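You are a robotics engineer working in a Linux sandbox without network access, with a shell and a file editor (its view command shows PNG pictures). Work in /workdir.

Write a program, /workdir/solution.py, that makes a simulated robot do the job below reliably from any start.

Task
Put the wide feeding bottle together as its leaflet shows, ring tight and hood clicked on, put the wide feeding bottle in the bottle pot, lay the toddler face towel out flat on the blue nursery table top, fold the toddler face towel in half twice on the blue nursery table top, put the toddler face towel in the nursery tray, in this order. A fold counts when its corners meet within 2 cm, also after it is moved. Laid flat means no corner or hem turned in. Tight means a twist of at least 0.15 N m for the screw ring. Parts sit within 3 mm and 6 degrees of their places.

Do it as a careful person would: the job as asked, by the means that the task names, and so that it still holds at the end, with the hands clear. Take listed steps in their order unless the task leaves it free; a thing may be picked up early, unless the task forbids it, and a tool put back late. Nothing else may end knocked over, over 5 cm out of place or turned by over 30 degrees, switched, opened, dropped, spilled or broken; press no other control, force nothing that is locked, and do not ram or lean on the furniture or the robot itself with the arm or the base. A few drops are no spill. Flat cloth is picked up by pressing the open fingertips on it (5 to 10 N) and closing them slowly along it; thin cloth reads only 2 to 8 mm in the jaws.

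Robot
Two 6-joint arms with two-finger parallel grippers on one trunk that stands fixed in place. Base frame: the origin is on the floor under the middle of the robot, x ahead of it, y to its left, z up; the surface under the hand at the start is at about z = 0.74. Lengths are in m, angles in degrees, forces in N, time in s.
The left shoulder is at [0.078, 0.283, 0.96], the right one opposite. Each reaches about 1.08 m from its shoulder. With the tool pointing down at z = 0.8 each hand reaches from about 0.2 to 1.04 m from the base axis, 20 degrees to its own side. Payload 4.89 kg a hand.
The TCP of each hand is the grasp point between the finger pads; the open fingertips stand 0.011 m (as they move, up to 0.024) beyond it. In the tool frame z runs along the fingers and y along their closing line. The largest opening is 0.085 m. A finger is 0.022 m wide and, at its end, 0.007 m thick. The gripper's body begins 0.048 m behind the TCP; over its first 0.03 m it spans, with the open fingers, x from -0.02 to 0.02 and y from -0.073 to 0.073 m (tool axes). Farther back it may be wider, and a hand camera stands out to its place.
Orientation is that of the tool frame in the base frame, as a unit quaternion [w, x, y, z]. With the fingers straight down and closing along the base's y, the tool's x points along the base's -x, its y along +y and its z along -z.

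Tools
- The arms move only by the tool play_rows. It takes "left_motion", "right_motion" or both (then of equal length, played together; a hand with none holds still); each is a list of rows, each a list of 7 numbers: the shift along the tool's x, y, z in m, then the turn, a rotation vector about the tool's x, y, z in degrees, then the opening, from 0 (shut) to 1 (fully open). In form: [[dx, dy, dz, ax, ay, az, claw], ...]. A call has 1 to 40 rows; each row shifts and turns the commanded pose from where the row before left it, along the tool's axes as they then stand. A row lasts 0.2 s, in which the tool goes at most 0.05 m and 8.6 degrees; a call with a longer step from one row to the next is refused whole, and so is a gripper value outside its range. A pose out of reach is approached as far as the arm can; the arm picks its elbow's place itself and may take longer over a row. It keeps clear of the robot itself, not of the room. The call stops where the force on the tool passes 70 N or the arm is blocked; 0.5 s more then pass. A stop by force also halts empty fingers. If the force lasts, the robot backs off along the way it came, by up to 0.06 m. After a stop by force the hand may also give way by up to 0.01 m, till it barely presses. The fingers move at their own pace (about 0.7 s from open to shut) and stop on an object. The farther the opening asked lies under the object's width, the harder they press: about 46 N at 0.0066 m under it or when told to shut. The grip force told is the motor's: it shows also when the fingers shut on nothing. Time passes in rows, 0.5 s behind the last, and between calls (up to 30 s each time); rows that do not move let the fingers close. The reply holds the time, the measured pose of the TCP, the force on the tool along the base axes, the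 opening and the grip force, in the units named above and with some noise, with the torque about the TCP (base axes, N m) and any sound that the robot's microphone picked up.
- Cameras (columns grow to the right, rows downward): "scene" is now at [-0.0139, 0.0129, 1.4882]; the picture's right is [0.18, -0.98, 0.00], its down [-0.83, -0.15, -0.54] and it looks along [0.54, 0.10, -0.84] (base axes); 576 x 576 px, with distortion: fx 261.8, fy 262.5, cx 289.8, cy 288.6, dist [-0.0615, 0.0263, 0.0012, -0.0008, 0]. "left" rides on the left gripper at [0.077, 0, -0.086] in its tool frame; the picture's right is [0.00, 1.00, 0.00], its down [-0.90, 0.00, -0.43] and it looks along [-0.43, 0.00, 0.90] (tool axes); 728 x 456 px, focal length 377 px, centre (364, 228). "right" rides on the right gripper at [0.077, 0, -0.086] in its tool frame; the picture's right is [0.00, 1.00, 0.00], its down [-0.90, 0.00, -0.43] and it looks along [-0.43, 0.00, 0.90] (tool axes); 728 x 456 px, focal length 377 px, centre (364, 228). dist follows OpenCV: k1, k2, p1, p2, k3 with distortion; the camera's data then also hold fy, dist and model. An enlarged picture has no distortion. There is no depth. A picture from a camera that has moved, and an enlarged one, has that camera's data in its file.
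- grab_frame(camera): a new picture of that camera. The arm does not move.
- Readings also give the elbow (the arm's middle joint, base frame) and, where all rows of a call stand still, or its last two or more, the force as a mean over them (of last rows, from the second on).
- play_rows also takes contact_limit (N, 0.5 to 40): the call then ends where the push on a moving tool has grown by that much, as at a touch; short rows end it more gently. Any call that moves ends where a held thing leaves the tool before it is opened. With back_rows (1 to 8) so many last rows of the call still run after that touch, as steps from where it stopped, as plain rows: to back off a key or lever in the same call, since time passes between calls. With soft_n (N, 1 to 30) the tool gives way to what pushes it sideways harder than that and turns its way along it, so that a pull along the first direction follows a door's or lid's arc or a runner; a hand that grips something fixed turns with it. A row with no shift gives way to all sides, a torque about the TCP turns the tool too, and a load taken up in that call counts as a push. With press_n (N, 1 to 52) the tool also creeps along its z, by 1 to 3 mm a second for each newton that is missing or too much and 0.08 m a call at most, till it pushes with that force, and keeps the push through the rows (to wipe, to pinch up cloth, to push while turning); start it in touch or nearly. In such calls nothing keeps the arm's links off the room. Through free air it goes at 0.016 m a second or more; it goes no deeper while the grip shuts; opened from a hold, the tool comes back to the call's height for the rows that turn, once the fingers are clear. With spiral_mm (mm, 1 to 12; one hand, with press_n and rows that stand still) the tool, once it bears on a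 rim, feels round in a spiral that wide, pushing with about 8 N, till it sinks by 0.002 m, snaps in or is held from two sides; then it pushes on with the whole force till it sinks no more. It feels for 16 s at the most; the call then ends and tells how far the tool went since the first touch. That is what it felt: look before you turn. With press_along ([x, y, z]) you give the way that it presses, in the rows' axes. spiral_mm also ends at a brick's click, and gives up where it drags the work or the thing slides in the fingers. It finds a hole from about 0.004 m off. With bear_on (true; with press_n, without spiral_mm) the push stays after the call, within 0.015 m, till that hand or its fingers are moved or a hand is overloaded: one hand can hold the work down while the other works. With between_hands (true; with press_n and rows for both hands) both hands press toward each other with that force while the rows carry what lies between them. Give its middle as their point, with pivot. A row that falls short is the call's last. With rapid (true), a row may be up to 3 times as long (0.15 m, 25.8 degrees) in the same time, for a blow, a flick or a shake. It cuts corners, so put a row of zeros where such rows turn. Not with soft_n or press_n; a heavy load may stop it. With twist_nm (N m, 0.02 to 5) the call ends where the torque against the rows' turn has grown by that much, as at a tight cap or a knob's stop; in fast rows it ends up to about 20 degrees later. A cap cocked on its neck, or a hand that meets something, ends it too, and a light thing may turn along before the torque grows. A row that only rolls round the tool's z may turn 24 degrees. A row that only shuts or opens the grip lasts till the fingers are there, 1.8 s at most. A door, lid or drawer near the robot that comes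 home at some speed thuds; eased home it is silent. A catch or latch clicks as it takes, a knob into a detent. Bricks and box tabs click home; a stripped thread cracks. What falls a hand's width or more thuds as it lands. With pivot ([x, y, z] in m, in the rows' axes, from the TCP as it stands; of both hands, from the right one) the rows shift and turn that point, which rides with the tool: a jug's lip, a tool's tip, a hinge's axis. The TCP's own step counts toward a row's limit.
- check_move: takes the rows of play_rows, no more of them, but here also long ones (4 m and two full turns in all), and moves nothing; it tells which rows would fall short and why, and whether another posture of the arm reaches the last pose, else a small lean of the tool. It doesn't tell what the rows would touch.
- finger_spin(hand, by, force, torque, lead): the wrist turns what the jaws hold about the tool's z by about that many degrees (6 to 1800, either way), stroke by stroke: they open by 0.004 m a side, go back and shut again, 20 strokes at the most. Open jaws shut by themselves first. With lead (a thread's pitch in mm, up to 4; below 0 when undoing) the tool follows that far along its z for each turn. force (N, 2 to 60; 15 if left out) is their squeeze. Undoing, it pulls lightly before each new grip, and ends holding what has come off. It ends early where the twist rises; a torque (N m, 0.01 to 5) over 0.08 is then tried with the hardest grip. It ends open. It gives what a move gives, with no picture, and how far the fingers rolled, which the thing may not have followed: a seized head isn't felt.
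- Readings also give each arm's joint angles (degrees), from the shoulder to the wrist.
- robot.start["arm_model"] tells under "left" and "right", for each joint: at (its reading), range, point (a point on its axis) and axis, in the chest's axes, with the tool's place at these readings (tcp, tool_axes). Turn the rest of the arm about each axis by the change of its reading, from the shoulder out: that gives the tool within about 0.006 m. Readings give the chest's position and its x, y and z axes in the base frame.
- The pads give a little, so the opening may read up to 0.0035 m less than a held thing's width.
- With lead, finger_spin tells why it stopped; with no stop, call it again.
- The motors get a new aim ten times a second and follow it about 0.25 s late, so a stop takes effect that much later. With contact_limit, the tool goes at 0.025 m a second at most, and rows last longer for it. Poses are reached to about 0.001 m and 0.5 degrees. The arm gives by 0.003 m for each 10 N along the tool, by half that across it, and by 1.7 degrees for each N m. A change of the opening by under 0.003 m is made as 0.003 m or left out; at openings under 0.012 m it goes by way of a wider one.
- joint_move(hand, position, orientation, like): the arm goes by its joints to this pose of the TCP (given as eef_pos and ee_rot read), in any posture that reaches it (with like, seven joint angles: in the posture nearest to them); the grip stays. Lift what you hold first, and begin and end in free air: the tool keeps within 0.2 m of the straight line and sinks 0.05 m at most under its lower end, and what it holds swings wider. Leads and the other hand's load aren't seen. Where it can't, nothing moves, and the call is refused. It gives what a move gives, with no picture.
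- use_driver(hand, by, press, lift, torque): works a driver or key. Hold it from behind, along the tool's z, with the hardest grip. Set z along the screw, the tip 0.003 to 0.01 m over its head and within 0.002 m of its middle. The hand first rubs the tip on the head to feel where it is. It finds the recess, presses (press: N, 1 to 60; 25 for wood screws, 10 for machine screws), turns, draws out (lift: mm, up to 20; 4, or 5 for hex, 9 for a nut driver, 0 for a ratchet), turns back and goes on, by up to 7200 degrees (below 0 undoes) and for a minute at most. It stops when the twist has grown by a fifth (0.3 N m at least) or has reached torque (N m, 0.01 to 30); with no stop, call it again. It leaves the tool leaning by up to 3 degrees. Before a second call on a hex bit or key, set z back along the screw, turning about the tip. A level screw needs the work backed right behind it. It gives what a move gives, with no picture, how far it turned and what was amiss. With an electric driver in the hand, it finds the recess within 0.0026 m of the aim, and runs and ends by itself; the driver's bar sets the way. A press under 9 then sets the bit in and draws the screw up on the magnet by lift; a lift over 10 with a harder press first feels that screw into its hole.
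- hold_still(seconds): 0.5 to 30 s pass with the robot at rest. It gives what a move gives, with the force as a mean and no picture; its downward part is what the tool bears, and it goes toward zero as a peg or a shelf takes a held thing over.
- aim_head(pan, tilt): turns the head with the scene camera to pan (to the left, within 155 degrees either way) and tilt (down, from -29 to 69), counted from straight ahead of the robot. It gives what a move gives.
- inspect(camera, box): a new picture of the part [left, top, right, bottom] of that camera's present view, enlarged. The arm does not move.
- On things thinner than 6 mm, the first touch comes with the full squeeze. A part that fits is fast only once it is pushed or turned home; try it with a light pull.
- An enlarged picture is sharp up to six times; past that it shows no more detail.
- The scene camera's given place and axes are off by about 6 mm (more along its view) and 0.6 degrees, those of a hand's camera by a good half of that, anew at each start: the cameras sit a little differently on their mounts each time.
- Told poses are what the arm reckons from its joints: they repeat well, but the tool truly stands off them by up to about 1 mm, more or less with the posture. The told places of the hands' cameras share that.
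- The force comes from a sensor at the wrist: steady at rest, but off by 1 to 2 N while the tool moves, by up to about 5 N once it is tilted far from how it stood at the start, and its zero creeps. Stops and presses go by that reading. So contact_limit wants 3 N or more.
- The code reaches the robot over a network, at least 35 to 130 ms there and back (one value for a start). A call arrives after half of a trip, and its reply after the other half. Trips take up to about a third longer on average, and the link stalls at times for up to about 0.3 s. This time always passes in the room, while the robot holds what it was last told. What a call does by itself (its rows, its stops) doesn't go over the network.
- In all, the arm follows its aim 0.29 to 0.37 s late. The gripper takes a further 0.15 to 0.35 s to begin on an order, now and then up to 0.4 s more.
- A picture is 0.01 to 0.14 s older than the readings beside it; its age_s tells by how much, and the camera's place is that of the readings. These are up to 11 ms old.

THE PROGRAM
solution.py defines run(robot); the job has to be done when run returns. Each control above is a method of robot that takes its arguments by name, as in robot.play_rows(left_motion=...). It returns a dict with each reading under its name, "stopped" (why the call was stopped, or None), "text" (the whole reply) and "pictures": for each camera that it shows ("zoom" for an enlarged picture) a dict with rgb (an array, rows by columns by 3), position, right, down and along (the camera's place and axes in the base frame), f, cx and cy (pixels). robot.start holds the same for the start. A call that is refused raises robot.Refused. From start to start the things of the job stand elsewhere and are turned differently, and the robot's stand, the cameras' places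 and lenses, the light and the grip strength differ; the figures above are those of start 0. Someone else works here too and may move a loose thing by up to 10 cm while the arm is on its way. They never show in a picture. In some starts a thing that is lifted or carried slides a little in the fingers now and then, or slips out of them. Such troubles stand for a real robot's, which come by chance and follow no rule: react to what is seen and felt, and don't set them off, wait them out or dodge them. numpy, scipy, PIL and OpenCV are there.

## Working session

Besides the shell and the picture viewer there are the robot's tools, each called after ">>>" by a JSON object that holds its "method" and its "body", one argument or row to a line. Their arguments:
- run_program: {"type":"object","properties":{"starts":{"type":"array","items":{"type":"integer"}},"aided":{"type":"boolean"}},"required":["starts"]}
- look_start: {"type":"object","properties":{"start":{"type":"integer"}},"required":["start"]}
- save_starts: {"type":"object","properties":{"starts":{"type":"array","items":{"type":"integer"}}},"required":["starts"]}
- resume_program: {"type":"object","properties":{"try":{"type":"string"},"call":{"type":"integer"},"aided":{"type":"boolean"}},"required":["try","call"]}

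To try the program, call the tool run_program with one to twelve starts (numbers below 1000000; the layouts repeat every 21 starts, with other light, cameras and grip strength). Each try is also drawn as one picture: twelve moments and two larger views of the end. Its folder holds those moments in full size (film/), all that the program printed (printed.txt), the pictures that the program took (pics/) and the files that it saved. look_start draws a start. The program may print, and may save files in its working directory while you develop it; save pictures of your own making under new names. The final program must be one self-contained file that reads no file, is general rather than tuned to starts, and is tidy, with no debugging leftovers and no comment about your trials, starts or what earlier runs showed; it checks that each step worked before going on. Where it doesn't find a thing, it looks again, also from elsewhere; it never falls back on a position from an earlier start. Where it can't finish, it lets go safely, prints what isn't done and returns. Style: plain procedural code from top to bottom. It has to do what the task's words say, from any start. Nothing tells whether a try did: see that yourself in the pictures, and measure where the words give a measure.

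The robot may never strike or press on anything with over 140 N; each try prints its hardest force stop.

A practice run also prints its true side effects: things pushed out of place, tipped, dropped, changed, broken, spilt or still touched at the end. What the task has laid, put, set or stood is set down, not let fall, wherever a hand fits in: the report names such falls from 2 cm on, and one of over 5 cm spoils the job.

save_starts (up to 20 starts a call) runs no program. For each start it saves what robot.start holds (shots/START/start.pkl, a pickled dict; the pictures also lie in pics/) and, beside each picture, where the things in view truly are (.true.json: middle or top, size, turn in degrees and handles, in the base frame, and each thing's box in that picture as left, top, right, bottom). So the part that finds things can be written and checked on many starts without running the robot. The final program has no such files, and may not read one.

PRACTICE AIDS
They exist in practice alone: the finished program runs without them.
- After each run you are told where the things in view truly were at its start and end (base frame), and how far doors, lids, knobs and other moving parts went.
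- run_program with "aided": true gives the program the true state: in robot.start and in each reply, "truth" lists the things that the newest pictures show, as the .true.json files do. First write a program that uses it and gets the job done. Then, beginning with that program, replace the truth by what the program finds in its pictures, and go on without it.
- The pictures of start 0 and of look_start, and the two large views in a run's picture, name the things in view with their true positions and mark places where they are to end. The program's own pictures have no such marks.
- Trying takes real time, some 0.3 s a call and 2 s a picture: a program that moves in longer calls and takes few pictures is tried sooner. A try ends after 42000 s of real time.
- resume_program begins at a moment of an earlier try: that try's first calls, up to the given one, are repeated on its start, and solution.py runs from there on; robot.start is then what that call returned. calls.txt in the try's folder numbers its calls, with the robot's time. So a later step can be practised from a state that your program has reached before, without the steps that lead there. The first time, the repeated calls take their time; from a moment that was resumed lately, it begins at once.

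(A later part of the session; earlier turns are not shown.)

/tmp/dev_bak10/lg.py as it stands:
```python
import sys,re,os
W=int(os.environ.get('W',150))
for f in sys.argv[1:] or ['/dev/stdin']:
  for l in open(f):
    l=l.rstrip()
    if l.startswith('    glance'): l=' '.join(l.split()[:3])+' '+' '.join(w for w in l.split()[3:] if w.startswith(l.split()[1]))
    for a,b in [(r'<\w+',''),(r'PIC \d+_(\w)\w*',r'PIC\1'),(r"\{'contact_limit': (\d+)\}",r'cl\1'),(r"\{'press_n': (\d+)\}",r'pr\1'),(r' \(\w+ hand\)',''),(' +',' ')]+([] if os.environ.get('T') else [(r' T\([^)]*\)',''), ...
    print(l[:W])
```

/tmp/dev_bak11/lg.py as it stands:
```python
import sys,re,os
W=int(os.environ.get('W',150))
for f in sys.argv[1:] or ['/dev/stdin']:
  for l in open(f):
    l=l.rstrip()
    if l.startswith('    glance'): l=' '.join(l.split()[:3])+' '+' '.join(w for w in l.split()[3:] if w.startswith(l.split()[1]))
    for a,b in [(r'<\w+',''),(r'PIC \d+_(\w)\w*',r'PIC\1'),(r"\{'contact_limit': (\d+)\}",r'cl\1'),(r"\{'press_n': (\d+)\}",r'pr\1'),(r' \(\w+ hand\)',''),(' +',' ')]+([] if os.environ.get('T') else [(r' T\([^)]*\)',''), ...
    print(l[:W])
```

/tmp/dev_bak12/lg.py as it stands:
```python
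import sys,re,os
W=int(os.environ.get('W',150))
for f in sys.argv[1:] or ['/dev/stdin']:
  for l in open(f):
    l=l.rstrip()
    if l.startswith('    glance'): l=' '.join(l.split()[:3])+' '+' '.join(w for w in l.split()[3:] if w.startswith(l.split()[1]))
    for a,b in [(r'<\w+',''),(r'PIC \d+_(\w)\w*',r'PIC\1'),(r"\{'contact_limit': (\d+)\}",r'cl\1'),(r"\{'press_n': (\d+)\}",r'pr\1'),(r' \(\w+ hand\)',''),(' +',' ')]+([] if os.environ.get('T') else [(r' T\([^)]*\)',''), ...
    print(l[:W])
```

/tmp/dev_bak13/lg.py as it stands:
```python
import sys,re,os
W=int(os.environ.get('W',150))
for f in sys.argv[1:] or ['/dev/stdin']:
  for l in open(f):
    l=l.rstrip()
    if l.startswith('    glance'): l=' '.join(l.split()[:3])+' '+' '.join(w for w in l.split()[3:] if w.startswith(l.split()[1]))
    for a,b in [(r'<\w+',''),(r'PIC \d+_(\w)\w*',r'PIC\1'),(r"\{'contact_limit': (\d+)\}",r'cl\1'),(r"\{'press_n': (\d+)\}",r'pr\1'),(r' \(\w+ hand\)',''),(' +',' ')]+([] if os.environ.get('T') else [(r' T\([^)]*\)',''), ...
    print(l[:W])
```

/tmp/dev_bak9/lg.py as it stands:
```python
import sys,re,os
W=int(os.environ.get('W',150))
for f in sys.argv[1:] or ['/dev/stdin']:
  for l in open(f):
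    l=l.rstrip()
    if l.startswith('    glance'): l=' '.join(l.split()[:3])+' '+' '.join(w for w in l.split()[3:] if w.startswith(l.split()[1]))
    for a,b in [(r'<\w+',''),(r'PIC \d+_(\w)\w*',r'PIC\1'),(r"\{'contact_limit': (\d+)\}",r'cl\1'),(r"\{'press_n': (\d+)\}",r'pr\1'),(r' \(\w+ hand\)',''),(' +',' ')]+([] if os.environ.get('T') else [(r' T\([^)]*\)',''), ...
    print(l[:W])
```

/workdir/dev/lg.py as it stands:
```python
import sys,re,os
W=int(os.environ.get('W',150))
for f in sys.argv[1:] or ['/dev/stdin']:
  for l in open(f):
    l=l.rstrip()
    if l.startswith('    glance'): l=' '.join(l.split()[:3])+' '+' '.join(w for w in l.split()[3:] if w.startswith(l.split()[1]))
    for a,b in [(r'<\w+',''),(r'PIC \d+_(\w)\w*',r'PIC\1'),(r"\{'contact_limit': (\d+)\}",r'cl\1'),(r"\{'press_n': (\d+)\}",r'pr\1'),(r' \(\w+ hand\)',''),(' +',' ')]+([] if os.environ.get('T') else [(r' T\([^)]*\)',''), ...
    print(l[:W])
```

>>> {"method": "resume_program", "body": {
  "try": "028_start15",
  "call": 295,
  "aided": true
}}

```text
start 15: the program ran to its end; ended at 676 s after 71 calls; force stops 0; side effects: face towel is still touched; picture: runs/037_start15/film.png
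truly, at the start (base frame, m): wide feeding bottle middle [0.427, 0.046, 0.792], turned 98.0 degrees; grip sleeve middle [0.71, 0.185, 0.756], turned -36.0 degrees; air vent middle [0.622, 0.129, 0.75], turned -121.0 degrees; amber teat middle [0.545, 0.011, 0.76], turned 124.0 degrees; screw ring middle [0.629, 0.003, 0.751], turned 110.0 degrees; teat hood middle [0.725, -0.02, 0.766], turned 66.0 degrees; toddler face towel middle [0.58, 0.422, 0.765], its own corners [[0.661, 0.452, 0.775], [0.67, 0.382, 0.749], [0.652, 0.403, 0.756], [0.5, 0.51, 0.766]], 27% lying open; blue nursery table top top [0.705, 0.1, 0.74], turned -90.0 degrees; nursery tray top [0.635, -0.233, 0.744], turned -88.0 degrees; nursery tray middle [0.635, -0.233, 0.757], turned -88.0 degrees; bottle pot middle [0.441, -0.247, 0.77], turned -63.0 degrees; small towel basket middle [0.617, 0.412, 0.762], turned -88.0 degrees
truly, at the end (base frame, m): wide feeding bottle middle [0.44, -0.248, 0.796], turned 114.0 degrees; grip sleeve middle [0.441, -0.248, 0.771], turned -16.0 degrees; screw ring middle [0.44, -0.248, 0.849], turned 158.0 degrees; teat hood middle [0.44, -0.248, 0.875], turned -24.0 degrees; toddler face towel middle [0.56, 0.085, 0.778], its own corners [[0.582, 0.3, 0.792], [0.43, 0.132, 0.751], [0.583, -0.14, 0.814], [0.486, 0.029, 0.748]], 38% lying open; blue nursery table top top [0.705, 0.1, 0.74], turned -90.0 degrees; nursery tray top [0.635, -0.233, 0.744], turned -88.0 degrees; small towel basket middle [0.617, 0.412, 0.762], turned -89.0 degrees; nursery tray middle [0.635, -0.233, 0.757], turned -88.0 degrees; bottle pot middle [0.441, -0.247, 0.77], turned -63.0 degrees; bottle leaflet middle [0.887, 0.11, 0.873], turned -87.0 degrees
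robot.inspect(camera='scene', box=box)['pictures']['zoom'])
                     ~~~~~~~~~~~~~^^^^^^^^^^^^^^^^^^^^^^^^^
  File "solution.py", line 1739, in call
    if _tm.time()-_T0>CAP: raise RuntimeError('wall cap')
                           ^^^^^^^^^^^^^^^^^^^^^^^^^^^^^^
RuntimeError: wall cap
```

```bash
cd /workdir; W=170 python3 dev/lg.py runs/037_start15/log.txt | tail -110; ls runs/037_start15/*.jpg
```

```text
 look_at_towel area 0.0258 (493,-97|121) (631,-79|84) (600,82|103) (463,74|97)
 box_of 155.2,179.1 fill 0.93
#3 550s hover:1169 R(534,68.4,938.5) o85.1 F0.1
#4 552s hover:1172 R(534.9,68.1,829) o85.1 F0.9
#5 554s pinch:1179 R(535.1,67.5,778.6) o85.1 F0.8
#6 556s pinch:1183 R(535.3,66.3,768.5) o85.1 F0.9 pr7
#7 558s pinch:1183 R(535.8,64,759.1) o85.1 F3.6 pr7
#8 560s pinch:1183 R(535.7,64.2,758.5) o85.5 F7.6 pr7
#9 563s pinch:1188 R(540.7,27.8,773.9) o14.9 F8.5 pr7
#10 564s pinch:1189 R(540.4,26.7,785.9) o13.9 F0.3
#11 PICs
#12 573s lay_folded:1629 R(636.5,-239.9,818.7) o12.9 F0.3
#13 575s lay_folded:1629 R(636.2,-192.5,788.5) o12.9 F0.4
#14 PICs towel (575,-321,748) (575,-319,754) (577,-323,760) (573,-312,766) open 0.22
#15 578s let_go:1196 R(634.9,-172.1,924.1) o39.6 F0.3
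#16 580s park:381 R(447.4,-521.4,1056.8) o39.6 F0
#17 PICs
 survey leaflet(796,112) tray(638,-236) basket(618,418) pot(443,-251)
#18 PICs
 look_at_towel area 0.0256 (569,-320|118) (722,-322|75) (698,-156|122) (561,-159|89)
 box_of 157.7,173.6 fill 0.93
#19 582s travel:390 R(595.5,-327.6,923.6) o39.6 F-0.4
#20 PICr
 stacked_corners r at(565,-329) (-19,-7) (-4,-12) (-8,-6)
 put_in_tray => 14
#21 584s park:381 R(449.8,-519.5,1059.4) o39.6 F0.3
#22 PICs
 survey leaflet(796,112) tray(638,-236) basket(618,418) pot(443,-251)
#23 PICs
 look_at_towel area 0.0266 (580,-326|121) (738,-327|74) (712,-159|122) (572,-163|90)
#24 587s hover:1169 R(589.7,-305.9,938.6) o65.7 F-0.1
#25 589s hover:1172 R(589.5,-306.8,818.8) o65.7 F0
#26 PICr
 corner_below d(-3.2,6.3) 110
#27 590s pinch:1179 R(586.1,-300.6,783) o65.7 F0.5
#28 592s pinch:1183 R(586.6,-300.8,775.7) o66.0 F3.3 pr7
#29 594s pinch:1183 R(586.9,-300.8,773.5) o66.0 F6.1 pr7
#30 597s pinch:1188 R(615.7,-296.7,782) o9.9 F9.8 pr7
#31 599s pinch:1189 R(615.4,-296.8,792.7) o8.9 F-0.4
#32 PICs towel (568,-326,751) (613,-313,765) (616,-310,789) (614,-307,810) open 0.25
 pinch_corners => True
#33 602s take_up:1457 R(615.2,-56.1,827.9) o8.9 F-0.4
#34 605s let_go:1196 R(615.6,-56.3,923.3) o65.7 F-0.5
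#35 607s park:381 R(449.1,-519.7,1059.2) o65.7 F0
#36 PICs towel (558,-228,756) (566,12,750) (557,19,763) (579,41,763) open 0.25
 survey leaflet(796,112) tray(638,-236) basket(618,418) pot(443,-251)
#37 PICs
 look_at_towel area 0.0248 (570,-234|60) (714,-120|100) (710,-74|120) (605,42|73) (574,18|100)
 pinch_corners => False
#38 610s hover:1169 R(631.1,-54.9,937.7) o65.7 F0.3
#39 611s hover:1172 R(631.7,-56.1,857.9) o65.7 F0.2
#40 PICr
#41 616s pinch_middle:1239 R(631.3,-55.1,778.7) o65.7 F1 cl5
#42 617s pinch:1179 R(631.2,-55.2,778.5) o65.7 F1.1
#43 619s pinch:1183 R(631.6,-55,773.4) o66.0 F4.3 pr7
#44 622s pinch:1188 R(631.8,-55.2,780.4) o16.8 F9.7 pr7
#45 624s pinch:1189 R(631.2,-55.7,791.5) o15.5 F0.2
#46 626s take_diagonal:1334 L(450,519,1061) o85.1 F0.2
#47 631s take_diagonal:1336 R(581.4,-68.9,1429.4) o15.2 F0.2
#48 634s look:1296 L(474.3,64.5,1120.2) o85.1 F-0.5
#49 PICl towel (602,-117,1243) (551,-88,1343) (529,-85,1347) (528,-47,1341) open 0.13
 lowest_tip (586,-66,1231)
#50 635s look:1296 L(414.9,-25.4,1275.5) o85.1 F-0.1
#51 PICl
#52 637s look:1296 L(436.2,23.2,1276.1) o85.1 F0
#53 PICl
#54 638s look:1296 L(474.4,64.2,1275.9) o85.1 F-0.8
#55 PICl
 lowest_tip (608,-99,1261)
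#56 644s take_lowest_tip:1308 L(607.4,-99.4,1261.3) o4.0 F-0.6
#57 645s change_hands:1321 L(579.4,71.4,1341.9) o4.0 F-4.8 R(579.9,-69.8,1344) o15.5 F5.2
#58 648s change_hands:1325 R(494.3,-182,1343.6) o85.1 F1.6
#59 650s change_hands:1326 L(579.4,70,1429.9) o4.0 F-1
 change_hands length 0.173
#60 652s look:1296 R(475.2,-63.5,1119) o85.1 F1.3
#61 PICr towel (584,64,1402) (521,90,1225) (631,-13,1090) (523,82,1236) open 0.13
 lowest_tip (657,10,1144)
#62 654s look:1296 R(416.5,26.1,1188.5) o85.1 F2.2
#63 PICr towel (584,64,1402) (521,89,1225) (632,-5,1090) (520,80,1236) open 0.13
#64 655s look:1296 R(438,-21.5,1188.1) o85.1 F2
#65 PICr towel (584,64,1402) (521,86,1224) (630,-10,1090) (517,77,1236) open 0.14
#66 657s look:1296 R(476.2,-63.2,1188.4) o85.1 F1.3
#67 PICr towel (584,64,1402) (520,83,1224) (630,-11,1090) (516,75,1236) open 0.13
 lowest_tip (640,-16,1123)
#68 661s take_lowest_tip:1308 R(641.3,-15,1121.6) o2.6 F1.5
 take_diagonal => True
#69 665s draw_taut:1367 L(516.1,244,1169.4) o3.6 F0.4 R(516.7,-60.7,1169.2) o2.6 F-0.1
#70 669s draw_taut:1369 L(515.9,307.7,1169.2) o3.6 F0.2 R(516.8,-124.2,1169.4) o2.6 F-0.8 cl3 row 17: touch
 draw_taut 0.432
 towel_place at (516,92) yaw 0 run 100
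#71 676s draw_out:1378 L(582.5,291.5,819.5) o3.6 F0.2 R(583.1,-110.9,819) o2.6 F0.3
Traceback (most recent call last):
 File "solution.py", line 1808, in run
 try: (globals().get('experiment') or _run)(_Spy(robot))
 ~~~~~~~~~~~~~~~~~~~~~~~~~~~~~~~~~~~~~^^^^^^^^^^^^^
 File "solution.py", line 1830, in experiment
 take_long_hem(robot)
 ~~~~~~~~~~~~~^^^^^^^
 File "solution.py", line 1391, in take_long_hem
 view = plan_view(enlarged(robot, middle - 0.13 * forward, 0.18), middle - 0.1 * forward, 0.2, 0.001, CLOTH)
 ~~~~~~~~^^^^^^^^^^^^^^^^^^^^^^^^^^^^^^^^^^^^^^
 File "solution.py", line 434, in enlarged
 return corrected(robot.inspect(camera='scene', box=box)['pictures']['zoom'])
 ~~~~~~~~~~~~~^^^^^^^^^^^^^^^^^^^^^^^^^
 File "solution.py", line 1739, in call
 if _tm.time()-_T0>CAP: raise RuntimeError('wall cap')
 ^^^^^^^^^^^^^^^^^^^^^^^^^^^^^^
RuntimeError: wall cap

END wall 1980
runs/037_start15/001_s_look_at_towel_folded_box.jpg
runs/037_start15/002_s_look_at_towel_folded_box.jpg
runs/037_start15/011_s_pinch_grip_folded.jpg
runs/037_start15/014_s_let_go_lay_folded.jpg
runs/037_start15/017_s_look_at_towel_folded_box.jpg
runs/037_start15/018_s_look_at_towel_folded_box.jpg
runs/037_start15/020_r_stacked_corners_put_in_tray.jpg
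runs/037_start15/022_s_look_at_towel_experiment.jpg
runs/037_start15/023_s_look_at_towel_experiment.jpg
runs/037_start15/026_r_corner_below_pinch_corners.jpg
runs/037_start15/032_s_pinch_pinch_corners.jpg
runs/037_start15/036_s_look_at_towel_take_up.jpg
runs/037_start15/037_s_look_at_towel_take_up.jpg
runs/037_start15/040_r_pinch_middle_take_up.jpg
runs/037_start15/049_l_take_lowest_tip_take_lowest_tip.jpg
runs/037_start15/051_l_take_lowest_tip_take_lowest_tip.jpg
runs/037_start15/053_l_take_lowest_tip_take_lowest_tip.jpg
runs/037_start15/055_l_take_lowest_tip_take_lowest_tip.jpg
runs/037_start15/061_r_take_lowest_tip_take_lowest_tip.jpg
runs/037_start15/063_r_take_lowest_tip_take_lowest_tip.jpg
runs/037_start15/065_r_take_lowest_tip_take_lowest_tip.jpg
runs/037_start15/067_r_take_lowest_tip_take_lowest_tip.jpg
```

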